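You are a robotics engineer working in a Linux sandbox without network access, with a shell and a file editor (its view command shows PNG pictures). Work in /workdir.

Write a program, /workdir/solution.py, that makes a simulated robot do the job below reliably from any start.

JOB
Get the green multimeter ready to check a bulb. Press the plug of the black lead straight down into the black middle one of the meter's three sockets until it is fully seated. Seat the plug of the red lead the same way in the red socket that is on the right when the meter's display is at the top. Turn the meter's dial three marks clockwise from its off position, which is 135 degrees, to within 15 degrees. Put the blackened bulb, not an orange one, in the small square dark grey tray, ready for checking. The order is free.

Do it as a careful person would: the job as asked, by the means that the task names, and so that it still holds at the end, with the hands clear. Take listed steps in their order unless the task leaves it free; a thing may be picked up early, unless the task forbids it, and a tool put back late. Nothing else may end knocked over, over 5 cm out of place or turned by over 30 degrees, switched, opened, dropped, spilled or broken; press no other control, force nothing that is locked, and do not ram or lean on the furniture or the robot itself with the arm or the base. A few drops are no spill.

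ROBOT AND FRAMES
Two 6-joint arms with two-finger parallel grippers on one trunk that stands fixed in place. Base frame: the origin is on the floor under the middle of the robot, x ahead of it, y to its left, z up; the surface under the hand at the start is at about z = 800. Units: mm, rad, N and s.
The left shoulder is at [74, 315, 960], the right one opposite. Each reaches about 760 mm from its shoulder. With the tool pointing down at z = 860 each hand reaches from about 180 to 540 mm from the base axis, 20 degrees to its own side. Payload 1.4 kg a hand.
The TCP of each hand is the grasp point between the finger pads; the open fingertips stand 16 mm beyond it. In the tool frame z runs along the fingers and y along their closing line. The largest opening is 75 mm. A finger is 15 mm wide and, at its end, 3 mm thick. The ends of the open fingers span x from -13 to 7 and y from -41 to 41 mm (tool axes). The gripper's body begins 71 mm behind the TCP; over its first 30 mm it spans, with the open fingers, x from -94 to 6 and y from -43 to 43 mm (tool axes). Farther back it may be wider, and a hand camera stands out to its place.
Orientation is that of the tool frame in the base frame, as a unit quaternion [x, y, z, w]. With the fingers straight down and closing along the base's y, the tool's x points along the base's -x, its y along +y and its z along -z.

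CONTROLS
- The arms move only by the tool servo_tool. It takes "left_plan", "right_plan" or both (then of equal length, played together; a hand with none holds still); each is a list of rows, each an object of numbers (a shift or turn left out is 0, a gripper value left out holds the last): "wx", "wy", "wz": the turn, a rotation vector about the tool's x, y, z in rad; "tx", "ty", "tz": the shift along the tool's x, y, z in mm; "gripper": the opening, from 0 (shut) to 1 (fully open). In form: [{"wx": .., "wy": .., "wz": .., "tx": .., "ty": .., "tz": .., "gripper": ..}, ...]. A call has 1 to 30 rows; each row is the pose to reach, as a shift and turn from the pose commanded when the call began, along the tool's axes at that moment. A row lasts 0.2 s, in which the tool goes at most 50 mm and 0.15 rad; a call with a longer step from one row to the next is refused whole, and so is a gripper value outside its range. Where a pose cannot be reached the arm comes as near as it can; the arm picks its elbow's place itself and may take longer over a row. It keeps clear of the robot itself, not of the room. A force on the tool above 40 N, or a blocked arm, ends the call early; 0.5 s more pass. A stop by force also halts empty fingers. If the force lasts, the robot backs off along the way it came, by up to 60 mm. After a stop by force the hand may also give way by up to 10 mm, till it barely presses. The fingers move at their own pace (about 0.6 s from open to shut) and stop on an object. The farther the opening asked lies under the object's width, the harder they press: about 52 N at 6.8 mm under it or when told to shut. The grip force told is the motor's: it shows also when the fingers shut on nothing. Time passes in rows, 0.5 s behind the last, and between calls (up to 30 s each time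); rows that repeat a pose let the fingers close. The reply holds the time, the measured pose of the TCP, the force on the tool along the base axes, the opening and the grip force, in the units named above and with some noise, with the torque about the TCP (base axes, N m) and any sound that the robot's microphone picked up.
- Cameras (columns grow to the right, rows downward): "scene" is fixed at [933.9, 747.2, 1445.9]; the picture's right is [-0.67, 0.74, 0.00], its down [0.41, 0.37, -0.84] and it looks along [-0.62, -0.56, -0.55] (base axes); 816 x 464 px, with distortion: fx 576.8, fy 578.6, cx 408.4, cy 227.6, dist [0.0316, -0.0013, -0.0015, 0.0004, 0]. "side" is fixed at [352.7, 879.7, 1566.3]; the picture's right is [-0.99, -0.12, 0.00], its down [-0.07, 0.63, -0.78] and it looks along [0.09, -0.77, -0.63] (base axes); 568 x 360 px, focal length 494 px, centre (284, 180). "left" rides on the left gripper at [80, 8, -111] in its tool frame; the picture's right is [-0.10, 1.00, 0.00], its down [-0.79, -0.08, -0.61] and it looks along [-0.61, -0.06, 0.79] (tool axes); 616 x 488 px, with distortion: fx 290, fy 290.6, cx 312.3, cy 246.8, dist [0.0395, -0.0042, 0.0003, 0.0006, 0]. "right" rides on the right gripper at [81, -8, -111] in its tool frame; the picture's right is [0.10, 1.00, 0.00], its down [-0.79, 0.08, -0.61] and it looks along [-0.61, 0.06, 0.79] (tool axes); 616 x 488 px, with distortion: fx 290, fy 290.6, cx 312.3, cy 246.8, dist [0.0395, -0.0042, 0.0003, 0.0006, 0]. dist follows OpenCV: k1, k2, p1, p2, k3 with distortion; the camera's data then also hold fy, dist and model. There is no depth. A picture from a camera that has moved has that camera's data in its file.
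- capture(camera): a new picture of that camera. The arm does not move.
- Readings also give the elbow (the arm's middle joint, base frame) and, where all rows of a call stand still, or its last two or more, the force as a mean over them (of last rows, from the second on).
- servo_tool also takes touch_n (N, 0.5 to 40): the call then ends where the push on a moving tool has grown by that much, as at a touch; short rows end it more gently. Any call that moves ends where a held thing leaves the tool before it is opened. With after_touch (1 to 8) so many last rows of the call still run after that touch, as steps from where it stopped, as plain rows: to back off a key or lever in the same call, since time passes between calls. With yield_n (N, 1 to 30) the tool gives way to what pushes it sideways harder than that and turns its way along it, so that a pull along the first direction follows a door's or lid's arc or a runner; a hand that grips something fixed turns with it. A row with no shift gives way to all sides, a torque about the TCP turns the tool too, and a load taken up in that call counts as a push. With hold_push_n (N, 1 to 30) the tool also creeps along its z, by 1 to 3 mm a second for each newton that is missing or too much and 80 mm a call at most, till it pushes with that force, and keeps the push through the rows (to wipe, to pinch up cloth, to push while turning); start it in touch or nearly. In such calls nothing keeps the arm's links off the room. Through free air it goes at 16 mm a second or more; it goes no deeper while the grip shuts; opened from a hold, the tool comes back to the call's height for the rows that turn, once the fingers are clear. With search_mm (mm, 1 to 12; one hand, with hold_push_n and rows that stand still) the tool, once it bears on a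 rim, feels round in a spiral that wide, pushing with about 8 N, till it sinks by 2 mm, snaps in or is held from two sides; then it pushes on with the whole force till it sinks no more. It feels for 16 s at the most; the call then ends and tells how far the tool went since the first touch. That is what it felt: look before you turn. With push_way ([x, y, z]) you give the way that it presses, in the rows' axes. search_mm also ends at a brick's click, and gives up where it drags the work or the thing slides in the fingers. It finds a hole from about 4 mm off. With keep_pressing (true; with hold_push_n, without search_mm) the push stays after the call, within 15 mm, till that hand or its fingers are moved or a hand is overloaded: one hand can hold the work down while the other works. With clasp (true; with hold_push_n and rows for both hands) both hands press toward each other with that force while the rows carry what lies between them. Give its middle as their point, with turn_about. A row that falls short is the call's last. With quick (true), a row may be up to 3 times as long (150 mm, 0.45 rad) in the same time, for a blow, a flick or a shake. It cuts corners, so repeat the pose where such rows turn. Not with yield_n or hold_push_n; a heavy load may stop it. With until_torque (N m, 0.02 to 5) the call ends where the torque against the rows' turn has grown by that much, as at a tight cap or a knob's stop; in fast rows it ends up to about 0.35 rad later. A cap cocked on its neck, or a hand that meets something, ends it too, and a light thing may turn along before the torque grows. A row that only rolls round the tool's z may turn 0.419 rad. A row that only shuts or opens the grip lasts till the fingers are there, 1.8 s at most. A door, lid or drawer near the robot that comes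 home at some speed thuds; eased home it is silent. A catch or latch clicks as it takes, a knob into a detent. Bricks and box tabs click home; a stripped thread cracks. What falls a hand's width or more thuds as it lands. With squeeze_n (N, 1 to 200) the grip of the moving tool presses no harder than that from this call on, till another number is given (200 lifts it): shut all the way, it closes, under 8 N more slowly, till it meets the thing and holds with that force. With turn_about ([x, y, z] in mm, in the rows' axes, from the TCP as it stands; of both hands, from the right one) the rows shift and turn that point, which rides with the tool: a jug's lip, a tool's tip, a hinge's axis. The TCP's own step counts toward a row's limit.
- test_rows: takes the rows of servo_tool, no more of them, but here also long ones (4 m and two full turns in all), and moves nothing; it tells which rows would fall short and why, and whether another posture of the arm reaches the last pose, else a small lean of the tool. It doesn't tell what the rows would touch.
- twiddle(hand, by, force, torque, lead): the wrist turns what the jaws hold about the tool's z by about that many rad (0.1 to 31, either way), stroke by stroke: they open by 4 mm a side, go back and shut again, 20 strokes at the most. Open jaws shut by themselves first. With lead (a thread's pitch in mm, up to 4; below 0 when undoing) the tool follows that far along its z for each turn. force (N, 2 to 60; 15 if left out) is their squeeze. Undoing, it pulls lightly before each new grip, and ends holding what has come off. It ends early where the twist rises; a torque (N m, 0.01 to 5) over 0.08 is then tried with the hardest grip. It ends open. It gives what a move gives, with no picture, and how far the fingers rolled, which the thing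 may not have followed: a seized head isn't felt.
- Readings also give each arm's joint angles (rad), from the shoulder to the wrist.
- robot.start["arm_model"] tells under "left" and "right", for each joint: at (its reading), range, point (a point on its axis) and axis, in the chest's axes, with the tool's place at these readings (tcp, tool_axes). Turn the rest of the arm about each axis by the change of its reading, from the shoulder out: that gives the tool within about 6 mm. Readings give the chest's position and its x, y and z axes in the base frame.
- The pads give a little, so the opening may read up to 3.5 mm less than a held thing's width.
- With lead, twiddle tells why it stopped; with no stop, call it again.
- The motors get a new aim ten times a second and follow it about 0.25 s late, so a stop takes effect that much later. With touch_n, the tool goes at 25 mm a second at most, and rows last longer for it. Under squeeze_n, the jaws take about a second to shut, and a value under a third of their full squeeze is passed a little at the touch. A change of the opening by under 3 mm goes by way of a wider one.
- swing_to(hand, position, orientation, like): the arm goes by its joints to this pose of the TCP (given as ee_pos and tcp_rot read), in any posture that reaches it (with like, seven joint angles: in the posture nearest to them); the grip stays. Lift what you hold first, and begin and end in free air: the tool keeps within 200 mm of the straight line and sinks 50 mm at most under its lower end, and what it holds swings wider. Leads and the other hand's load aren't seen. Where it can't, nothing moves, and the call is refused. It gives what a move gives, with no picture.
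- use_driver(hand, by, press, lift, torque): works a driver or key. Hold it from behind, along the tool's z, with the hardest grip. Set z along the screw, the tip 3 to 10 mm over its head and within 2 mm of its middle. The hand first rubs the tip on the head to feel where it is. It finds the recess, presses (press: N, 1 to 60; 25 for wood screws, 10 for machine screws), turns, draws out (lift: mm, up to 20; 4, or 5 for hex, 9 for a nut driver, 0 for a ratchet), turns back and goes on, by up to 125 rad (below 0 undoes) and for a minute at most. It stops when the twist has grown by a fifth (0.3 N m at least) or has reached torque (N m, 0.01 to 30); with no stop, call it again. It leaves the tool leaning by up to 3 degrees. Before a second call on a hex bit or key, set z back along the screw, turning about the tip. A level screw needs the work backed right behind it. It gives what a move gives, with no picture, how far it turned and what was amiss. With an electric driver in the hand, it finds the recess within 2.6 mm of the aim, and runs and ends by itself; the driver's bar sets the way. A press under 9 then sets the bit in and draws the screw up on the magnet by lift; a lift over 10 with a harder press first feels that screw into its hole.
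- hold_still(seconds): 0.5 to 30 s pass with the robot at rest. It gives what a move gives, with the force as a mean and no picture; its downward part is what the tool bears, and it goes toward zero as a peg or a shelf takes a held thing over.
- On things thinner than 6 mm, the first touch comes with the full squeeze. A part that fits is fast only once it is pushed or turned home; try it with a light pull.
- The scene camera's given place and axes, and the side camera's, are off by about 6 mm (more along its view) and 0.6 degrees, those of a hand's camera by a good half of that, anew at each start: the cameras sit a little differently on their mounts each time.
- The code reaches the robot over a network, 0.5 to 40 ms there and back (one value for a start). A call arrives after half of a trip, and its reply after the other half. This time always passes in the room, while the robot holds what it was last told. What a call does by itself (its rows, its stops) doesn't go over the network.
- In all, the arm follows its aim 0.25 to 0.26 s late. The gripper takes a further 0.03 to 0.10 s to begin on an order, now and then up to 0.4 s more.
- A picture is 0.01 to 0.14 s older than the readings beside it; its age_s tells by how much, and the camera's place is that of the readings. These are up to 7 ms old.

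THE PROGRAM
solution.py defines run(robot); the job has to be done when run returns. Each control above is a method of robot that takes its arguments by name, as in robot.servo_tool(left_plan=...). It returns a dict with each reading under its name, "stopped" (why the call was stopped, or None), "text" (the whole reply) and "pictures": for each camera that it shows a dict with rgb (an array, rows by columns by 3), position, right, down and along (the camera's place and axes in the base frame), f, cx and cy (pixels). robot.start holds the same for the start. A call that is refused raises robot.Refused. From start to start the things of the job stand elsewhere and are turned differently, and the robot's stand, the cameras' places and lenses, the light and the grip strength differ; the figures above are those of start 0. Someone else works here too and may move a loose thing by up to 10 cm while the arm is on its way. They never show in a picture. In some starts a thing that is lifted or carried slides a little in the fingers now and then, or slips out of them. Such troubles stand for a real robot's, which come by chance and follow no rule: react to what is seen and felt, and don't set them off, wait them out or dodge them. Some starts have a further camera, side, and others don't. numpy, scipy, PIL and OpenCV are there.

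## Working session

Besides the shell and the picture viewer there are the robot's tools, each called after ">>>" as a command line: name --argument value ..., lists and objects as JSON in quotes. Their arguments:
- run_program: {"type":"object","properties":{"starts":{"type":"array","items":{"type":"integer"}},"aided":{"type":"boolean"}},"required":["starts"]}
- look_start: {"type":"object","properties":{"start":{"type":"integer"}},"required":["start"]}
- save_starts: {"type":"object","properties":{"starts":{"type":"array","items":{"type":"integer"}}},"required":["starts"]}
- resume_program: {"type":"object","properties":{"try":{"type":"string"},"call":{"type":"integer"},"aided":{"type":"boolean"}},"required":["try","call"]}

Start 0 reads:
clock: 0.0
left_ee_pos: [276.6, 578.1, 895.3]
left_tcp_rot: [-0.003, 1.0, 0.008, 0.0]
left_contact_force: [0.3, -0.6, 0.4]
left_moment: [0.01, 0.03, 0.01]
left_gripper_width: 75.1
left_finger_force: 0.1
left_joint angles: [-0.813, 0.447, 0.0, 1.614, 1.068, 1.581, -0.808]
left_elbow: [151.8, 397.1, 1198.1]
right_ee_pos: [397.1, -300.6, 884.4]
right_tcp_rot: [-0.001, 1.0, 0.003, 0.0]
right_contact_force: [0.3, -0.2, 0.4]
right_moment: [0.0, -0.03, 0.0]
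right_gripper_width: 75.1
right_finger_force: 0.2
right_joint angles: [-0.005, 0.468, 0.0, 1.63, 1.044, 1.564, -0.005]
right_elbow: [198.9, -301.0, 1196.0]
chest position: [-0.0, -0.1, 960.1]
chest axes: [[1.0, 0.0, 0.0], [0.0, 1.0, 0.0], [0.0, 0.0, 1.0]]
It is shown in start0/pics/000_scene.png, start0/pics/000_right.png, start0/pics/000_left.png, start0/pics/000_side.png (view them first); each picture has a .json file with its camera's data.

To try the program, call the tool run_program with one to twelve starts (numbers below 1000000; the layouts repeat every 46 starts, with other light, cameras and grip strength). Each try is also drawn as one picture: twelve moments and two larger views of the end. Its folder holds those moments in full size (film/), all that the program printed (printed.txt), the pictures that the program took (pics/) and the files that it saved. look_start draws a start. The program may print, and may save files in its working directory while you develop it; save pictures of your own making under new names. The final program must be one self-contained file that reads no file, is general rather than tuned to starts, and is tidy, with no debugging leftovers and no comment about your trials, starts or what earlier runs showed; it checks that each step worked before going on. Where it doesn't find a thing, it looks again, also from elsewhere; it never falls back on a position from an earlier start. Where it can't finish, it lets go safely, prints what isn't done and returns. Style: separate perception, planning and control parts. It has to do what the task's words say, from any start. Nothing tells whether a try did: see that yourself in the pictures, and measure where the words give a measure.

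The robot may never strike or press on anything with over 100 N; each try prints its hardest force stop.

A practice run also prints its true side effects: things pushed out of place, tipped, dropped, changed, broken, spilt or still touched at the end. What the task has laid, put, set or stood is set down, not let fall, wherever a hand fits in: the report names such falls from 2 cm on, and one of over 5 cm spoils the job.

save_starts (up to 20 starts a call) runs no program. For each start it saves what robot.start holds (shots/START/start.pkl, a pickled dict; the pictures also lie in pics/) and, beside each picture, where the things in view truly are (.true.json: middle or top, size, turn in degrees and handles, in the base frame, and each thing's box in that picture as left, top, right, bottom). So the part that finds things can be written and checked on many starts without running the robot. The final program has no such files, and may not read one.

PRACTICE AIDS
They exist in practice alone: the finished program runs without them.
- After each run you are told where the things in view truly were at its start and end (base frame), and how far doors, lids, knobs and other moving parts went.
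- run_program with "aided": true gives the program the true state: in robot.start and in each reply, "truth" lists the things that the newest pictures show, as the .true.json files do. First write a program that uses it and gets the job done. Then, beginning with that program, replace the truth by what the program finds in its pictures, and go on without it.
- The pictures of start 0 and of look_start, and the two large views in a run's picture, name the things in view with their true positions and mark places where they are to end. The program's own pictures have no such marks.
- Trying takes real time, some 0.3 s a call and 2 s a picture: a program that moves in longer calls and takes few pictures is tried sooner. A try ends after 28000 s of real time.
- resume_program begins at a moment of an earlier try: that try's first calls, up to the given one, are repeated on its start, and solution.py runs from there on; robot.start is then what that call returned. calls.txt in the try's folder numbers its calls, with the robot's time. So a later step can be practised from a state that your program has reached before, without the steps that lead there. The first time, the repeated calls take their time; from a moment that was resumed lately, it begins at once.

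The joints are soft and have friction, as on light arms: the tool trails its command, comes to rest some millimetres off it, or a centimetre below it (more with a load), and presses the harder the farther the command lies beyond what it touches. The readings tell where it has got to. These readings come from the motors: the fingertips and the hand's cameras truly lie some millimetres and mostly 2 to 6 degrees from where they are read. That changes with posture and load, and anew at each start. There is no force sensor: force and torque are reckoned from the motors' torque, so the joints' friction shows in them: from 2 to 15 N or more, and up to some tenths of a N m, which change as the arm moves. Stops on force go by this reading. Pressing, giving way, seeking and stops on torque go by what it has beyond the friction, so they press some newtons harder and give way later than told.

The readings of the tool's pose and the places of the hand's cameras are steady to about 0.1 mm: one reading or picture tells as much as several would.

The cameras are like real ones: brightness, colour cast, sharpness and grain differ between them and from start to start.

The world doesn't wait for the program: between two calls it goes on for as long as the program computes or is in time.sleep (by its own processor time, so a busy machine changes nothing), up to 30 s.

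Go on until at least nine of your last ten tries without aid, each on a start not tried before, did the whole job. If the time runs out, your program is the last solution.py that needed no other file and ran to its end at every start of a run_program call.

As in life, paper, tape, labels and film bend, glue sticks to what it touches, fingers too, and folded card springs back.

```bash
cd /workdir; ls -laR . | head -50; for f in start0/pics/*.json; do echo $f; cat $f; echo; done; nproc; free -g; python3 -V; python3 -c "import cv2, scipy, numpy; print(cv2.__version__, scipy.__version__, numpy.__version__)"
```

```text
.:
total 16
drwxr-xr-x  4 agent agent 4096 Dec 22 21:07 .
drwxr-xr-x 22 root  root  4096 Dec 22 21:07 ..
drwxr-xr-x  2 agent agent 4096 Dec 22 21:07 pics
drwxr-xr-x  3 agent agent 4096 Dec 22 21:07 start0

./pics:
total 8
drwxr-xr-x 2 agent agent 4096 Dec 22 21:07 .
drwxr-xr-x 4 agent agent 4096 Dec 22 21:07 ..

./start0:
total 12
drwxr-xr-x 3 agent agent 4096 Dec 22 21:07 .
drwxr-xr-x 4 agent agent 4096 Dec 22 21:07 ..
drwxr-xr-x 2 agent agent 4096 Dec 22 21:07 pics

./start0/pics:
total 1640
drwxr-xr-x 2 agent agent   4096 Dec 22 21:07 .
drwxr-xr-x 3 agent agent   4096 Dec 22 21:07 ..
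-rw-r--r-- 1 agent agent    274 Jan  1  1970 000_left.json
-rw-r--r-- 1 agent agent 347529 Jan  1  1970 000_left.png
-rw-r--r-- 1 agent agent    274 Jan  1  1970 000_right.json
-rw-r--r-- 1 agent agent 393542 Jan  1  1970 000_right.png
-rw-r--r-- 1 agent agent    275 Jan  1  1970 000_scene.json
-rw-r--r-- 1 agent agent 542555 Jan  1  1970 000_scene.png
-rw-r--r-- 1 agent agent    194 Jan  1  1970 000_side.json
-rw-r--r-- 1 agent agent 361082 Jan  1  1970 000_side.png
start0/pics/000_left.json
{"position": [196.0, 582.9, 1006.3], "right": [0.0932, 0.9955, 0.0156], "down": [0.787, -0.0833, 0.6113], "along": [0.6099, -0.0446, -0.7912], "f": 290.0, "cx": 312.3, "cy": 246.8, "fy": 290.6, "dist": [0.0395, -0.0042, 0.0003, 0.0006, 0], "model": "radial", "age_s": 0.031}
start0/pics/000_right.json
{"position": [316.8, -308.7, 995.9], "right": [-0.0972, 0.9952, 0.0069], "down": [0.7865, 0.0725, 0.6132], "along": [0.6098, 0.0649, -0.7898], "f": 290.0, "cx": 312.3, "cy": 246.8, "fy": 290.6, "dist": [0.0395, -0.0042, 0.0003, 0.0006, 0], "model": "radial", "age_s": 0.055}
start0/pics/000_scene.json
{"position": [933.9, 747.2, 1445.9], "right": [-0.6681, 0.7441, 0.0], "down": [0.4089, 0.3672, -0.8355], "along": [-0.6216, -0.5582, -0.5496], "f": 576.8, "cx": 408.4, "cy": 227.6, "fy": 578.6, "dist": [0.0316, -0.0013, -0.0015, 0.0004, 0], "model": "radial", "age_s": 0.101}
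start0/pics/000_side.json
{"position": [352.7, 879.7, 1566.3], "right": [-0.9929, -0.119, 0.0], "down": [-0.075, 0.6256, -0.7765], "along": [0.0924, -0.771, -0.6301], "f": 494.5, "cx": 284.0, "cy": 180.0, "age_s": 0.081}
2
               total        used        free      shared  buff/cache   available
Mem:               3           0           3           0           0           3
Swap:              0           0           0
Python 3.13.15
4.12.0 1.16.1 2.3.5
```

View /workdir/start0/pics/000_scene.png

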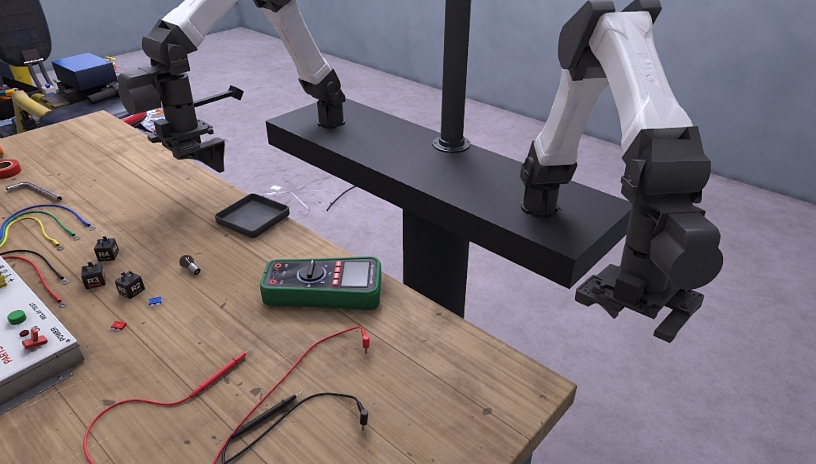

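View /workdir/start0/pics/000_right.png

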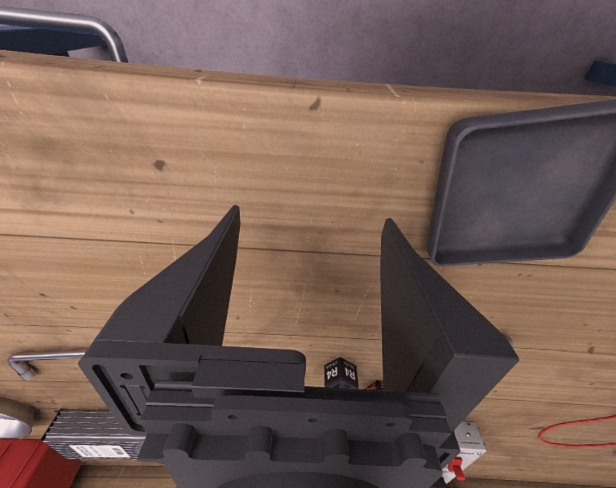

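View /workdir/start0/pics/000_left.png

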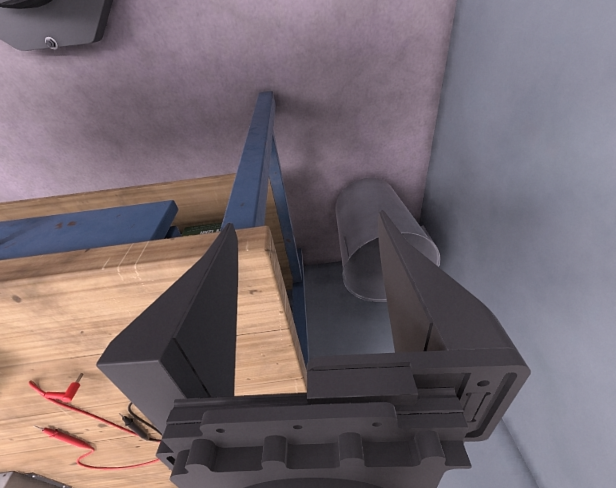

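View /workdir/start0/pics/000_side.png

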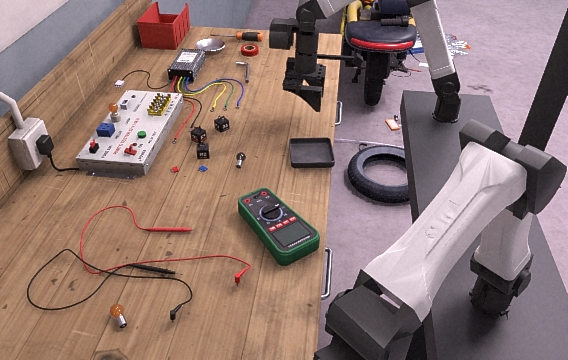

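>>> save_starts --starts '[0,1,2,3,4,5,6,7,8,9,10,11,12,13,14,15,16,17,18,19]'

```text
shots/0: start.pkl, 
shots/1: start.pkl, 
shots/2: start.pkl, pics/000_scene.true.json, pics/000_right.true.json, pics/000_left.true.json, pics/000_side.true.json
shots/3: start.pkl, pics/000_scene.true.json, pics/000_right.true.json, pics/000_left.true.json, pics/000_side.true.json
shots/4: start.pkl, 
shots/5: start.pkl, 
shots/6: start.pkl, 
shots/7: start.pkl, 
shots/8: start.pkl, 
shots/9: start.pkl, 
shots/10: start.pkl, pics/000_scene.true.json, pics/000_right.true.json, pics/000_left.true.json, pics/000_side.true.json
shots/11: start.pkl, pics/000_scene.true.json, pics/000_right.true.json, pics/000_left.true.json, pics/000_side.true.json
shots/12: start.pkl, 
shots/13: start.pkl, pics/000_scene.true.json, pics/000_right.true.json, pics/000_left.true.json, pics/000_side.true.json
shots/14: start.pkl, 
shots/15: start.pkl, 
shots/16: start.pkl, pics/000_scene.true.json, pics/000_right.true.json, pics/000_left.true.json, pics/000_side.true.json
shots/17: start.pkl, pics/000_scene.true.json, pics/000_right.true.json, pics/000_left.true.json, pics/000_side.true.json
shots/18: start.pkl, pics/000_scene.true.json, pics/000_right.true.json, pics/000_left.true.json, pics/000_side.true.json
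shots/19: start.pkl, 
```

>>> look_start --start 1

```text
clock: 0.0
left_ee_pos: [397.8, 300.0, 884.2]
left_tcp_rot: [0.004, 1.0, 0.004, 0.003]
left_contact_force: [0.1, -0.1, 0.2]
left_moment: [-0.04, 0.04, 0.01]
left_gripper_width: 75.1
left_finger_force: 0.0
left_joint angles: [0.005, 0.466, 0.0, 1.63, 1.04, 1.58, -0.003]
left_elbow: [199.1, 298.9, 1195.9]
right_ee_pos: [397.4, -299.9, 884.4]
right_tcp_rot: [-0.005, 1.0, -0.004, 0.001]
right_contact_force: [-0.3, 0.4, 1.1]
right_moment: [0.0, -0.01, -0.03]
right_gripper_width: 75.1
right_finger_force: 0.1
right_joint angles: [0.005, 0.468, 0.0, 1.628, 1.044, 1.58, -0.003]
right_elbow: [198.9, -298.8, 1196.0]
chest position: [-0.0, -0.0, 960.0]
chest axes: [[1.0, 0.0, 0.0], [0.0, 1.0, 0.0], [0.0, 0.0, 1.0]]
pictures: runs/002_start1/pics/000_scene.png, runs/002_start1/pics/000_right.png, runs/002_start1/pics/000_left.png, runs/002_start1/pics/000_side.png
```

```bash
cd /workdir; ls -R shots/0 shots/2 runs; for f in shots/2/pics/*.true.json; do echo $f; cat $f; echo; done; python3 -c "
import pickle
d=pickle.load(open('shots/2/start.pkl','rb'))
for k,v in d.items():
    if k=='pictures':
        for c,p in v.items(): print(c,{a:(b if a!='rgb' else b.shape) for a,b in p.items()})
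    else: print(k,repr(v))
"
```

```text
runs:
002_start1

runs/002_start1:
pics

runs/002_start1/pics:
000_left.json
000_left.png
000_right.json
000_right.png
000_scene.json
000_scene.png
000_side.json
000_side.png

shots/0:
pics
start.pkl

shots/0/pics:
000_left.json
000_left.png
000_right.json
000_right.png
000_scene.json
000_scene.png
000_side.json
000_side.png

shots/2:
pics
start.pkl

shots/2/pics:
000_left.json
000_left.png
000_left.true.json
000_right.json
000_right.png
000_right.true.json
000_scene.json
000_scene.png
000_scene.true.json
000_side.json
000_side.png
000_side.true.json
shots/2/pics/000_left.true.json
{"time_s": 0.0, "things": [{"name": "black lead plug", "centre": [457.0, 326.0, 816.0], "size": [10.0, 27.0, 32.0], "yaw": -172.0, "tilt": 1, "foot_top_z": [800.0, 832.0], "box": [343, 230, 381, 260]}, {"name": "green multimeter", "centre": [429.0, 147.0, 819.0], "size": [101.0, 198.0, 38.0], "yaw": -4.0, "tilt": 0, "foot_top_z": [800.0, 838.0], "box": [-5, 171, 267, 324]}, {"name": "red lead plug", "centre": [528.0, 270.0, 816.0], "size": [10.0, 27.0, 32.0], "yaw": 13.0, "tilt": 2, "foot_top_z": [800.0, 832.0], "box": [296, 293, 323, 325]}, {"name": "green multimeter dial", "centre": [428.0, 130.0, 843.0], "handles": [[428.0, 130.0, 847.0]], "moves": "turns", "axis": [0.0, 0.0, -1.0], "pivot": [428.0, 130.0, 840.0], "now": 0.0, "shut_open": [0.0, 180.0], "box": [56, 257, 126, 310]}, {"name": "blackened bulb", "centre": [530.0, -101.0, 811.0], "size": [25.0, 25.0, 46.0], "yaw": -90.0, "tilt": 81, "foot_top_z": [795.0, 827.0], "box": [-6, 350, 2, 365]}, {"name": "small tray", "centre": [370.0, -238.0, 810.0], "size": [110.0, 110.0, 20.0], "yaw": -48.0, "tilt": 0, "foot_top_z": [800.0, 820.0]}, {"name": "green multimeter hold button", "centre": [405.0, 175.0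, 840.0], "moves": "slides", "axis": [0.0, 0.0, -1.0], "now": -0.0, "shut_open": [0.0, 2.0], "box": [119, 235, 143, 253]}, {"name": "green multimeter light button", "centre": [422.0, 174.0, 840.0], "moves": "slides", "axis": [0.0, 0.0, -1.0], "now": -0.0, "shut_open": [0.0, 2.0], "box": [133, 254, 156, 271]}, {"name": "green multimeter max button", "centre": [439.0, 173.0, 840.0], "moves": "slides", "axis": [0.0, 0.0, -1.0], "now": -0.0, "shut_open": [0.0, 2.0], "box": [146, 272, 166, 287]}, {"name": "green multimeter rel button", "centre": [456.0, 172.0, 840.0], "moves": "slides", "axis": [0.0, 0.0, -1.0], "now": -0.0, "shut_open": [0.0, 2.0], "box": [157, 287, 172, 299]}, {"name": "blue ring lug", "centre": [591.0, -376.0, 803.0], "size": [36.0, 12.0, 6.0], "yaw": -85.0, "tilt": 0, "foot_top_z": [800.0, 806.0]}, {"name": "relay", "centre": [610.0, -250.0, 820.0], "size": [29.0, 31.0, 40.0], "yaw": -40.0, "tilt": 180, "foot_top_z": [800.0, 839.0]}, {"name": "green ring lug", "centre": [625.0, -364.0, 803.0], "size": [36.0, 12.0, 6.0], "yaw": -89.0, "tilt": 0, "foot_top_z": [800.0, 806.0]}, {"name": "black bench probe", "centre": [628.0, 266.0, 805.0], "size": [115.0, 12.0, 10.0], "yaw": 174.0, "tilt": 3, "foot_top_z": [799.0, 811.0], "box": [318, 326, 328, 354]}, {"name": "left bench drawer", "centre": [455.0, 140.0, 684.0], "handles": [[287.0, 140.0, 700.0]], "moves": "slides", "axis": [-1.0, 0.0, 0.0], "now": 0.0, "shut_open": [0.0, 320.0], "box": [-6, -8, 175, 65]}, {"name": "black bench lead", "centre": [669.0, 324.0, 804.0], "corners": [[808.0, 356.0, 802.0], [474.0, 384.0, 803.0], [455.0, 340.0, 828.0], [779.0, 270.0, 802.0]], "top_z": 828.0, "box": [372, 228, 439, 348]}]}
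shots/2/pics/000_right.true.json
{"time_s": 0.0, "things": [{"name": "black lead plug", "centre": [457.0, 326.0, 816.0], "size": [10.0, 27.0, 32.0], "yaw": -172.0, "tilt": 1, "foot_top_z": [800.0, 832.0]}, {"name": "green multimeter", "centre": [429.0, 147.0, 819.0], "size": [101.0, 198.0, 38.0], "yaw": -4.0, "tilt": 0, "foot_top_z": [800.0, 838.0]}, {"name": "red lead plug", "centre": [528.0, 270.0, 816.0], "size": [10.0, 27.0, 32.0], "yaw": 13.0, "tilt": 2, "foot_top_z": [800.0, 832.0]}, {"name": "green multimeter dial", "centre": [428.0, 130.0, 843.0], "handles": [[428.0, 130.0, 847.0]], "moves": "turns", "axis": [0.0, 0.0, -1.0], "pivot": [428.0, 130.0, 840.0], "now": 0.0, "shut_open": [0.0, 180.0]}, {"name": "blackened bulb", "centre": [530.0, -101.0, 811.0], "size": [25.0, 25.0, 46.0], "yaw": -90.0, "tilt": 81, "foot_top_z": [795.0, 827.0], "box": [496, 315, 538, 338]}, {"name": "small tray", "centre": [370.0, -238.0, 810.0], "size": [110.0, 110.0, 20.0], "yaw": -48.0, "tilt": 0, "foot_top_z": [800.0, 820.0], "box": [309, -7, 567, 243]}, {"name": "green multimeter hold button", "centre": [405.0, 175.0, 840.0], "moves": "slides", "axis": [0.0, 0.0, -1.0], "now": -0.0, "shut_open": [0.0, 2.0]}, {"name": "green multimeter light button", "centre": [422.0, 174.0, 840.0], "moves": "slides", "axis": [0.0, 0.0, -1.0], "now": -0.0, "shut_open": [0.0, 2.0]}, {"name": "green multimeter max button", "centre": [439.0, 173.0, 840.0], "moves": "slides", "axis": [0.0, 0.0, -1.0], "now": -0.0, "shut_open": [0.0, 2.0]}, {"name": "green multimeter rel button", "centre": [456.0, 172.0, 840.0], "moves": "slides", "axis": [0.0, 0.0, -1.0], "now": -0.0, "shut_open": [0.0, 2.0]}, {"name": "blue ring lug", "centre": [591.0, -376.0, 803.0], "size": [36.0, 12.0, 6.0], "yaw": -85.0, "tilt": 0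, "foot_top_z": [800.0, 806.0], "box": [228, 317, 246, 325]}, {"name": "relay", "centre": [610.0, -250.0, 820.0], "size": [29.0, 31.0, 40.0], "yaw": -40.0, "tilt": 180, "foot_top_z": [800.0, 839.0], "box": [320, 334, 359, 383]}, {"name": "green ring lug", "centre": [625.0, -364.0, 803.0], "size": [36.0, 12.0, 6.0], "yaw": -89.0, "tilt": 0, "foot_top_z": [800.0, 806.0], "box": [225, 337, 256, 345]}, {"name": "black bench probe", "centre": [628.0, 266.0, 805.0], "size": [115.0, 12.0, 10.0], "yaw": 174.0, "tilt": 3, "foot_top_z": [799.0, 811.0]}, {"name": "left bench drawer", "centre": [455.0, 140.0, 684.0], "handles": [[287.0, 140.0, 700.0]], "moves": "slides", "axis": [-1.0, 0.0, 0.0], "now": 0.0, "shut_open": [0.0, 320.0]}, {"name": "black bench lead", "centre": [669.0, 324.0, 804.0], "corners": [[808.0, 356.0, 802.0], [474.0, 384.0, 803.0], [455.0, 340.0, 828.0], [779.0, 270.0, 802.0]], "top_z": 828.0}]}
shots/2/pics/000_scene.true.json
{"time_s": 0.0, "things": [{"name": "black lead plug", "centre": [457.0, 326.0, 816.0], "size": [10.0, 27.0, 32.0], "yaw": -172.0, "tilt": 1, "foot_top_z": [800.0, 832.0], "box": [587, 353, 607, 368]}, {"name": "green multimeter", "centre": [429.0, 147.0, 819.0], "size": [101.0, 198.0, 38.0], "yaw": -4.0, "tilt": 0, "foot_top_z": [800.0, 838.0], "box": [404, 311, 543, 382]}, {"name": "red lead plug", "centre": [528.0, 270.0, 816.0], "size": [10.0, 27.0, 32.0], "yaw": 13.0, "tilt": 2, "foot_top_z": [800.0, 832.0], "box": [558, 397, 578, 413]}, {"name": "green multimeter dial", "centre": [428.0, 130.0, 843.0], "handles": [[428.0, 130.0, 847.0]], "moves": "turns", "axis": [0.0, 0.0, -1.0], "pivot": [428.0, 130.0, 840.0], "now": 0.0, "shut_open": [0.0, 180.0], "box": [447, 319, 476, 347]}, {"name": "blackened bulb", "centre": [530.0, -101.0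, 811.0], "size": [25.0, 25.0, 46.0], "yaw": -90.0, "tilt": 81, "foot_top_z": [795.0, 827.0], "box": [281, 399, 315, 419]}, {"name": "small tray", "centre": [370.0, -238.0, 810.0], "size": [110.0, 110.0, 20.0], "yaw": -48.0, "tilt": 0, "foot_top_z": [800.0, 820.0], "box": [188, 273, 270, 357]}, {"name": "green multimeter hold button", "centre": [405.0, 175.0, 840.0], "moves": "slides", "axis": [0.0, 0.0, -1.0], "now": -0.0, "shut_open": [0.0, 2.0], "box": [487, 318, 494, 327]}, {"name": "green multimeter light button", "centre": [422.0, 174.0, 840.0], "moves": "slides", "axis": [0.0, 0.0, -1.0], "now": -0.0, "shut_open": [0.0, 2.0], "box": [487, 327, 494, 336]}, {"name": "green multimeter max button", "centre": [439.0, 173.0, 840.0], "moves": "slides", "axis": [0.0, 0.0, -1.0], "now": -0.0, "shut_open": [0.0, 2.0], "box": [488, 337, 495, 346]}, {"name": "green multimeter rel button", "centre": [456.0, 172.0, 840.0], "moves": "slides", "axis": [0.0, 0.0, -1.0], "now": -0.0, "shut_open": [0.0, 2.0], "box": [488, 347, 495, 356]}, {"name": "blue ring lug", "centre": [591.0, -376.0, 803.0], "size": [36.0, 12.0, 6.0], "yaw": -85.0, "tilt": 0, "foot_top_z": [800.0, 806.0], "box": [67, 452, 98, 462]}, {"name": "relay", "centre": [610.0, -250.0, 820.0], "size": [29.0, 31.0, 40.0], "yaw": -40.0, "tilt": 180, "foot_top_z": [800.0, 839.0], "box": [154, 447, 190, 467]}, {"name": "green ring lug", "centre": [625.0, -364.0, 803.0], "size": [36.0, 12.0, 6.0], "yaw": -89.0, "tilt": 0, "foot_top_z": [800.0, 806.0]}, {"name": "black bench probe", "centre": [628.0, 266.0, 805.0], "size": [115.0, 12.0, 10.0], "yaw": 174.0, "tilt": 3, "foot_top_z": [799.0, 811.0], "box": [569, 440, 578, 466]}, {"name": "left bench drawer", "centre": [455.0, 140.0, 684.0], "handles": [[287.0, 140.0, 700.0]], "moves":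 "slides", "axis": [-1.0, 0.0, 0.0], "now": 0.0, "shut_open": [0.0, 320.0]}, {"name": "black bench lead", "centre": [669.0, 324.0, 804.0], "corners": [[808.0, 356.0, 802.0], [474.0, 384.0, 803.0], [455.0, 340.0, 828.0], [779.0, 270.0, 802.0]], "top_z": 828.0, "box": [607, 355, 650, 467]}]}
shots/2/pics/000_side.true.json
{"time_s": 0.0, "things": [{"name": "black lead plug", "centre": [457.0, 326.0, 816.0], "size": [10.0, 27.0, 32.0], "yaw": -172.0, "tilt": 1, "foot_top_z": [800.0, 832.0], "box": [326, 289, 337, 298]}, {"name": "green multimeter", "centre": [429.0, 147.0, 819.0], "size": [101.0, 198.0, 38.0], "yaw": -4.0, "tilt": 0, "foot_top_z": [800.0, 838.0], "box": [253, 205, 318, 280]}, {"name": "red lead plug", "centre": [528.0, 270.0, 816.0], "size": [10.0, 27.0, 32.0], "yaw": 13.0, "tilt": 2, "foot_top_z": [800.0, 832.0], "box": [287, 292, 297, 305]}, {"name": "green multimeter dial", "centre": [428.0, 130.0, 843.0], "handles": [[428.0, 130.0, 847.0]], "moves": "turns", "axis": [0.0, 0.0, -1.0], "pivot": [428.0, 130.0, 840.0], "now": 0.0, "shut_open": [0.0, 180.0], "box": [275, 224, 292, 238]}, {"name": "blackened bulb", "centre": [530.0, -101.0, 811.0], "size": [25.0, 25.0, 46.0], "yaw": -90.0, "tilt": 81, "foot_top_z": [795.0, 827.0], "box": [189, 198, 204, 214]}, {"name": "small tray", "centre": [370.0, -238.0, 810.0], "size": [110.0, 110.0, 20.0], "yaw": -48.0, "tilt": 0, "foot_top_z": [800.0, 820.0], "box": [191, 133, 235, 166]}, {"name": "green multimeter hold button", "centre": [405.0, 175.0, 840.0], "moves": "slides", "axis": [0.0, 0.0, -1.0], "now": -0.0, "shut_open": [0.0, 2.0]}, {"name": "green multimeter light button", "centre": [422.0, 174.0, 840.0], "moves": "slides", "axis": [0.0, 0.0, -1.0], "now": -0.0, "shut_open": [0.0, 2.0]}, {"name": "green multimeter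 max button", "centre": [439.0, 173.0, 840.0], "moves": "slides", "axis": [0.0, 0.0, -1.0], "now": -0.0, "shut_open": [0.0, 2.0]}, {"name": "green multimeter rel button", "centre": [456.0, 172.0, 840.0], "moves": "slides", "axis": [0.0, 0.0, -1.0], "now": -0.0, "shut_open": [0.0, 2.0]}, {"name": "blue ring lug", "centre": [591.0, -376.0, 803.0], "size": [36.0, 12.0, 6.0], "yaw": -85.0, "tilt": 0, "foot_top_z": [800.0, 806.0]}, {"name": "relay", "centre": [610.0, -250.0, 820.0], "size": [29.0, 31.0, 40.0], "yaw": -40.0, "tilt": 180, "foot_top_z": [800.0, 839.0], "box": [133, 180, 147, 196]}, {"name": "green ring lug", "centre": [625.0, -364.0, 803.0], "size": [36.0, 12.0, 6.0], "yaw": -89.0, "tilt": 0, "foot_top_z": [800.0, 806.0]}, {"name": "black bench probe", "centre": [628.0, 266.0, 805.0], "size": [115.0, 12.0, 10.0], "yaw": 174.0, "tilt": 3, "foot_top_z": [799.0, 811.0], "box": [236, 313, 279, 343]}, {"name": "left bench drawer", "centre": [455.0, 140.0, 684.0], "handles": [[287.0, 140.0, 700.0]], "moves": "slides", "axis": [-1.0, 0.0, 0.0], "now": 0.0, "shut_open": [0.0, 320.0]}, {"name": "black bench lead", "centre": [669.0, 324.0, 804.0], "corners": [[808.0, 356.0, 802.0], [474.0, 384.0, 803.0], [455.0, 340.0, 828.0], [779.0, 270.0, 802.0]], "top_z": 828.0, "box": [210, 297, 345, 360]}]}
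stopped None
text 'clock: 0.0\nleft_ee_pos: [396.6, 299.0, 885.2]\nleft_tcp_rot: [0.006, 1.0, 0.004, 0.0]\nleft_contact_force: [1.0, -0.3, 0.4]\nleft_moment: [-0.01, -0.02, -0.03]\nleft_gripper_width: 75.0\nleft_finger_force: 0.0\nleft_joint angles: [0.007, 0.466, 0.0, 1.628, 1.049, 1.578, -0.005]\nleft_elbow: [197.9, 299.1, 1195.9]\nright_ee_pos: [396.6, -299.5, 883.9]\nright_tcp_rot: [-0.005, 1.0, -0.003, -0.002]\nright_contact_force: [-1.3, 0.2, 0.2]\nright_moment: [-0.03, -0.02, 0.02]\nright_gripper_width: 75.0\nright_finger_force: 0.1\nright_joint angles: [0.005, 0.469, 0.0, 1.628, 1.047, 1.576, -0.005]\nright_elbow: [199.0, -299.0, 1196.0]\nchest position: [-0.0, 0.1, 959.9]\nchest axes: [[1.0, 0.0, 0.0], [0.0, 1.0, 0.0], [0.0, 0.0, 1.0]]'
clock 0.0
left_ee_pos [396.6, 299.0, 885.2]
left_tcp_rot [0.006, 1.0, 0.004, 0.0]
left_contact_force [1.0, -0.3, 0.4]
left_moment [-0.01, -0.02, -0.03]
left_gripper_width 75.0
left_finger_force 0.0
left_joint angles [0.007, 0.466, 0.0, 1.628, 1.049, 1.578, -0.005]
left_elbow [197.9, 299.1, 1195.9]
right_ee_pos [396.6, -299.5, 883.9]
right_tcp_rot [-0.005, 1.0, -0.003, -0.002]
right_contact_force [-1.3, 0.2, 0.2]
right_moment [-0.03, -0.02, 0.02]
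right_gripper_width 75.0
right_finger_force 0.1
right_joint angles [0.005, 0.469, 0.0, 1.628, 1.047, 1.576, -0.005]
right_elbow [199.0, -299.0, 1196.0]
chest position [-0.0, 0.1, 959.9]
chest axes [[1.0, 0.0, 0.0], [0.0, 1.0, 0.0], [0.0, 0.0, 1.0]]
scene {'position': array([ 926.3,   50.9, 1611.3]), 'right': array([-0.0027,  1.    ,  0.    ]), 'down': array([ 0.7355,  0.002 , -0.6776]), 'along': array([-0.6776, -0.0019, -0.7355]), 'f': 616.8, 'cx': 408.4, 'cy': 227.6, 'fy': 618.6, 'dist': array([ 0.0316, -0.0013, -0.0015,  0.0004,  0.    ]), 'model': 'radial', 'age_s': 0.088, 'rgb': (464, 816, 3)}
right {'position': array([ 316.7, -306.9,  996.4]), 'right': array([-0.1082,  0.9941, -0.0054]), 'down': array([0.7883, 0.0891, 0.6089]), 'along': array([ 0.6057,  0.0617, -0.7932]), 'f': 290.0, 'cx': 312.3, 'cy': 246.8, 'fy': 290.6, 'dist': array([ 0.0395, -0.0042,  0.0003,  0.0006,  0.    ]), 'model': 'radial', 'age_s': 0.051, 'rgb': (488, 616, 3)}
left {'position': array([316.3, 305.9, 996.3]), 'right': array([0.1088, 0.9941, 0.0072]), 'down': array([ 0.7862, -0.0906,  0.6114]), 'along': array([ 0.6083, -0.0608, -0.7913]), 'f': 290.0, 'cx': 312.3, 'cy': 246.8, 'fy': 290.6, 'dist': array([ 0.0395, -0.0042,  0.0003,  0.0006,  0.    ]), 'model': 'radial', 'age_s': 0.028, 'rgb': (488, 616, 3)}
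side {'position': array([ 888.6,  644. , 1859.3]), 'right': array([-0.7339,  0.6792,  0.    ]), 'down': array([ 0.5204,  0.5623, -0.6426]), 'along': array([-0.4365, -0.4716, -0.7662]), 'f': 494.5, 'cx': 284.0, 'cy': 180.0, 'age_s': 0.091, 'rgb': (360, 568, 3)}
arm_model {'left': {'at': [0.0075, 0.46548, 0.0, 1.62839, 1.04824, 1.57813, -0.00454], 'range': [[-2.58309, 3.01942], [-1.53589, 2.05949], [0.0, 0.0], [0.03491, 3.05433], [-1.53589, 1.53589], [0.03491, 3.10669], [-2.05949, 2.05949]], 'point': [[60.0, 300.0, -40.9], [80.0, 299.8, 0.0], [80.0, 299.8, 0.0], [198.5, 298.9, 235.9], [440.7, 297.1, 165.5], [480.2, 296.8, 91.5], [440.6, 297.4, 56.2]], 'axis': [[0.0, 0.0, -1.0], [0.0075, 1.0, 0.0], [0.0, 0.0, 0.0], [0.0075, 1.0, 0.0], [0.0075, 1.0, 0.0], [1.0, -0.0075, -0.0004], [0.0004, -0.0074, 1.0]], 'slides': [False, False, False, False, False, False, False], 'tcp': [396.6, 298.9, -74.7], 'tool_axes': [[-0.9999, 0.012, 0.0005], [0.012, 0.9999, 0.0074], [-0.0004, 0.0074, -1.0]]}, 'right': {'at': [0.00541, 0.4688, 0.0, 1.62857, 1.0479, 1.57673, -0.00454], 'range': [[-2.58309, 3.01942], [-1.53589, 2.05949], [0.0, 0.0], [0.03491, 3.05433], [-1.53589, 1.53589], [0.03491, 3.10669], [-2.05949, 2.05949]], 'point': [[60.0, -300.0, -40.9], [80.0, -299.9, 0.0], [80.0, -299.9, 0.0], [199.3, -299.2, 235.5], [441.3, -297.9, 164.3], [480.5, -297.8, 90.1], [440.9, -298.2, 55.0]], 'axis': [[0.0, 0.0, 1.0], [-0.0053, 1.0, 0.0], [0.0, 0.0, 0.0], [-0.0053, 1.0, 0.0], [-0.0053, 1.0, 0.0], [-1.0, -0.0053, 0.0036], [-0.0036, -0.006, -1.0]], 'slides': [False, False, False, False, False, False, False], 'tcp': [396.4, -299.4, -75.9], 'tool_axes': [[-0.9999, -0.0099, 0.0036], [-0.01, 0.9999, -0.006], [-0.0036, -0.006, -1.0]]}}
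```

View /workdir/runs/002_start1/pics/000_scene.png

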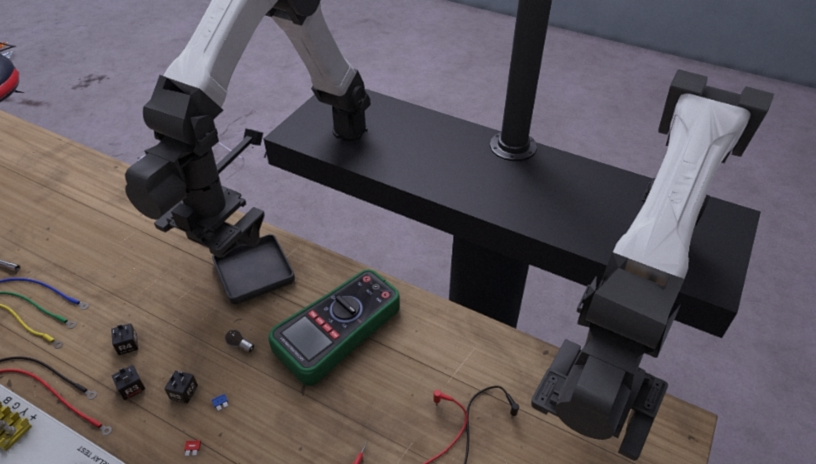

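```bash
cd /workdir; mkdir -p dev; cat > dev/sheet.py <<'E'
import sys,cv2,numpy as np,pickle
def sheet(ims,cols,out,labels=None):
    h=max(i.shape[0] for i in ims); w=max(i.shape[1] for i in ims)
    rows=(len(ims)+cols-1)//cols
    S=np.zeros((rows*h,cols*w,3),np.uint8)
    for k,i in enumerate(ims):
        i=i.copy()
        if labels: cv2.putText(i,str(labels[k]),(4,16),0,0.55,(0,255,255),2)
        S[k//cols*h:k//cols*h+i.shape[0],k%cols*w:k%cols*w+i.shape[1]]=i
    cv2.imwrite(out,S)
if __name__=='__main__':
    for a in range(0,20,6):
        r=range(a,min(a+6,20))
        sheet([cv2.imread(f'shots/{s}/pics/000_scene.png') for s in r],2,f'dev/sc{a}.png',list(r))
E
python3 dev/sheet.py; python3 - <<'E'
import pickle,json,os
for s in range(20):
    d=pickle.load(open(f'/workdir/shots/{s}/start.pkl','rb'))
    print(s,d['left_ee_pos'],d['right_ee_pos'],{c:(p['position'].tolist(),p['f'],p['rgb'].shape[:2]) for c,p in d['pictures'].items() if c in('scene','side')}, d['pictures']['left']['f'])
    f=f'/workdir/shots/{s}/pics/000_scene.true.json'
    if os.path.exists(f):
        for t in json.load(open(f))['things']:
            if any(k in t['name'] for k in('plug','bulb','tray')) or t['name']=='green multimeter': print('     ',t['name'],t['centre'],t.get('yaw'),t.get('tilt'),t.get('size'))
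E
```

```text
0 [276.6, 578.1, 895.3] [397.1, -300.6, 884.4] {'scene': ([933.9, 747.2, 1445.9], 576.8, (464, 816)), 'side': ([352.7, 879.7, 1566.3], 494.5, (360, 568))} 290.0
1 [397.8, 300.0, 884.2] [397.4, -299.9, 884.4] {'scene': ([876.9, 280.7, 1600.6], 625.6, (464, 816)), 'side': ([834.8, -394.1, 1600.3], 410.8, (360, 568))} 290.0
2 [396.6, 299.0, 885.2] [396.6, -299.5, 883.9] {'scene': ([926.3, 50.9, 1611.3], 616.8, (464, 816)), 'side': ([888.6, 644.0, 1859.3], 494.5, (360, 568))} 290.0
      black lead plug [457.0, 326.0, 816.0] -172.0 1 [10.0, 27.0, 32.0]
      green multimeter [429.0, 147.0, 819.0] -4.0 0 [101.0, 198.0, 38.0]
      red lead plug [528.0, 270.0, 816.0] 13.0 2 [10.0, 27.0, 32.0]
      blackened bulb [530.0, -101.0, 811.0] -90.0 81 [25.0, 25.0, 46.0]
      small tray [370.0, -238.0, 810.0] -48.0 0 [110.0, 110.0, 20.0]
3 [398.4, 302.9, 885.4] [398.8, -303.0, 884.5] {'scene': ([686.2, -366.2, 1622.2], 523.2, (464, 816)), 'side': ([740.6, 311.6, 1622.1], 426.9, (360, 568))} 290.0
      black lead plug [457.0, 222.0, 816.0] -109.0 3 [10.0, 27.0, 32.0]
      green multimeter [445.0, 82.0, 819.0] -92.0 0 [101.0, 198.0, 38.0]
      red lead plug [563.0, 175.0, 816.0] 123.0 4 [10.0, 27.0, 32.0]
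      blackened bulb [530.0, -151.0, 811.0] -90.0 81 [25.0, 25.0, 46.0]
      small tray [420.0, -127.0, 810.0] -29.0 0 [110.0, 110.0, 20.0]
      indicator bulb [657.0, 332.0, 811.0] -50.0 81 [25.0, 25.0, 46.0]
4 [393.4, 299.9, 888.5] [397.8, -299.9, 884.6] {'scene': ([783.6, 394.9, 1564.7], 616.0, (464, 816)), 'side': ([865.0, -237.8, 1584.1], 427.6, (360, 568))} 290.0
5 [396.3, 302.9, 884.9] [397.0, -300.1, 884.4] {'scene': ([918.8, -225.4, 1540.7], 583.2, (464, 816)), 'side': ([842.0, -1109.9, 2009.7], 494.5, (360, 568))} 290.0
6 [321.0, 541.9, 887.7] [398.1, -303.4, 884.8] {'scene': ([473.5, 823.8, 1566.9], 596.3, (464, 816)), 'side': ([802.4, -447.5, 1566.4], 425.1, (360, 568))} 290.0
7 [322.7, 541.4, 887.2] [394.5, -300.1, 884.7] {'scene': ([1010.3, -224.7, 1633.5], 573.8, (464, 816)), 'side': ([227.6, 793.3, 1634.0], 494.5, (360, 568))} 290.0
8 [396.8, 299.7, 884.8] [396.8, -299.3, 884.4] {'scene': ([941.0, 267.8, 1566.9], 565.4, (464, 816)), 'side': ([613.4, 683.5, 1934.2], 494.5, (360, 568))} 290.0
9 [397.7, 300.3, 885.5] [397.9, -301.9, 884.4] {'scene': ([873.4, 42.8, 1620.7], 541.4, (464, 816)), 'side': ([435.7, -723.2, 1890.5], 494.5, (360, 568))} 290.0
10 [394.4, 300.0, 889.4] [398.1, -300.5, 884.8] {'scene': ([845.8, 424.1, 1526.9], 580.0, (464, 816)), 'side': ([987.7, -212.1, 1527.0], 438.3, (360, 568))} 290.0
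      black lead plug [525.0, 264.0, 816.0] 75.0 0 [10.0, 27.0, 32.0]
      green multimeter [624.0, 43.0, 819.0] 89.0 0 [101.0, 198.0, 38.0]
      red lead plug [508.0, 221.0, 816.0] 49.0 8 [10.0, 27.0, 32.0]
      blackened bulb [580.0, -101.0, 811.0] -90.0 81 [25.0, 25.0, 46.0]
      small tray [404.0, -21.0, 810.0] 178.0 0 [110.0, 110.0, 20.0]
      indicator bulb [707.0, 382.0, 811.0] -50.0 81 [25.0, 25.0, 46.0]
11 [393.6, 300.0, 887.9] [397.4, -299.7, 884.5] {'scene': ([768.2, 348.7, 1582.7], 556.5, (464, 816)), 'side': ([943.5, -323.0, 1415.2], 430.5, (360, 568))} 290.0
      black lead plug [463.0, 221.0, 816.0] 11.0 2 [10.0, 27.0, 32.0]
      green multimeter [463.0, 31.0, 819.0] -17.0 0 [101.0, 198.0, 38.0]
      red lead plug [520.0, 175.0, 815.0] -111.0 10 [10.0, 27.0, 32.0]
      blackened bulb [530.0, -151.0, 811.0] -90.0 81 [25.0, 25.0, 46.0]
      small tray [391.0, -193.0, 810.0] 161.0 0 [110.0, 110.0, 20.0]
      indicator bulb [657.0, 332.0, 811.0] -50.0 81 [25.0, 25.0, 46.0]
12 [399.2, 299.3, 885.4] [396.9, -298.8, 884.2] {'scene': ([870.7, -447.9, 1398.4], 568.1, (464, 816)), 'side': ([795.9, 523.0, 1398.4], 459.1, (360, 568))} 290.0
13 [397.9, 300.2, 885.2] [394.0, -300.9, 884.7] {'scene': ([1019.3, 224.0, 1597.9], 576.3, (464, 816)), 'side': ([1007.9, -642.9, 1836.3], 494.5, (360, 568))} 290.0
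      black lead plug [614.0, 331.0, 816.0] -11.0 2 [10.0, 27.0, 32.0]
      green multimeter [516.0, 89.0, 819.0] 2.0 0 [101.0, 198.0, 38.0]
      red lead plug [519.0, 245.0, 815.0] -102.0 9 [10.0, 27.0, 32.0]
      blackened bulb [580.0, -101.0, 811.0] -90.0 81 [25.0, 25.0, 46.0]
      small tray [475.0, -142.0, 810.0] 79.0 0 [110.0, 110.0, 20.0]
      indicator bulb [707.0, 382.0, 811.0] -50.0 81 [25.0, 25.0, 46.0]
14 [396.4, 297.7, 884.3] [396.9, -302.8, 884.4] {'scene': ([912.3, 67.6, 1610.1], 601.1, (464, 816)), 'side': ([585.4, 726.2, 1873.3], 494.5, (360, 568))} 290.0
15 [398.0, 299.6, 884.9] [397.4, -302.3, 884.3] {'scene': ([832.7, 349.0, 1509.6], 625.6, (464, 816)), 'side': ([883.4, -350.8, 1454.4], 427.5, (360, 568))} 290.0
16 [396.9, 299.8, 885.5] [397.0, -301.3, 884.5] {'scene': ([809.7, 568.9, 1513.3], 485.7, (464, 816)), 'side': ([877.3, -118.1, 1714.5], 483.0, (360, 568))} 290.0
      black lead plug [600.0, 315.0, 816.0] 104.0 0 [10.0, 27.0, 32.0]
      green multimeter [465.0, 57.0, 819.0] -88.0 0 [101.0, 198.0, 38.0]
      red lead plug [577.0, 196.0, 816.0] 67.0 1 [10.0, 27.0, 32.0]
      blackened bulb [530.0, -101.0, 811.0] -90.0 81 [25.0, 25.0, 46.0]
      small tray [413.0, -239.0, 810.0] 28.0 0 [110.0, 110.0, 20.0]
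      indicator bulb [657.0, 382.0, 811.0] -50.0 81 [25.0, 25.0, 46.0]
17 [394.0, 300.6, 890.6] [397.6, -302.3, 884.4] {'scene': ([753.6, 558.9, 1578.1], 487.3, (464, 816)), 'side': ([749.0, -497.9, 1615.6], 432.6, (360, 568))} 290.0
      black lead plug [613.0, 312.0, 816.0] -172.0 3 [10.0, 27.0, 32.0]
      green multimeter [488.0, 24.0, 819.0] 86.0 0 [101.0, 198.0, 38.0]
      red lead plug [554.0, 148.0, 816.0] -52.0 3 [10.0, 27.0, 32.0]
      blackened bulb [580.0, -151.0, 811.0] -90.0 81 [25.0, 25.0, 46.0]
      small tray [425.0, -186.0, 810.0] -44.0 0 [110.0, 110.0, 20.0]
18 [393.4, 299.6, 891.8] [396.1, -299.6, 884.2] {'scene': ([693.9, -466.2, 1675.1], 608.3, (464, 816)), 'side': ([911.6, 250.4, 1675.0], 373.6, (360, 568))} 290.0
      black lead plug [680.0, 270.0, 816.0] -136.0 3 [10.0, 27.0, 32.0]
      green multimeter [444.0, 97.0, 819.0] -3.0 0 [101.0, 198.0, 38.0]
      red lead plug [532.0, 170.0, 816.0] -175.0 3 [10.0, 27.0, 32.0]
      blackened bulb [580.0, -151.0, 811.0] -90.0 81 [25.0, 25.0, 46.0]
      small tray [457.0, -96.0, 810.0] 127.0 0 [110.0, 110.0, 20.0]
19 [397.0, 297.5, 884.9] [397.3, -299.4, 882.5] {'scene': ([677.2, 492.8, 1595.1], 542.3, (464, 816)), 'side': ([745.3, -486.6, 1595.0], 390.9, (360, 568))} 290.0
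```

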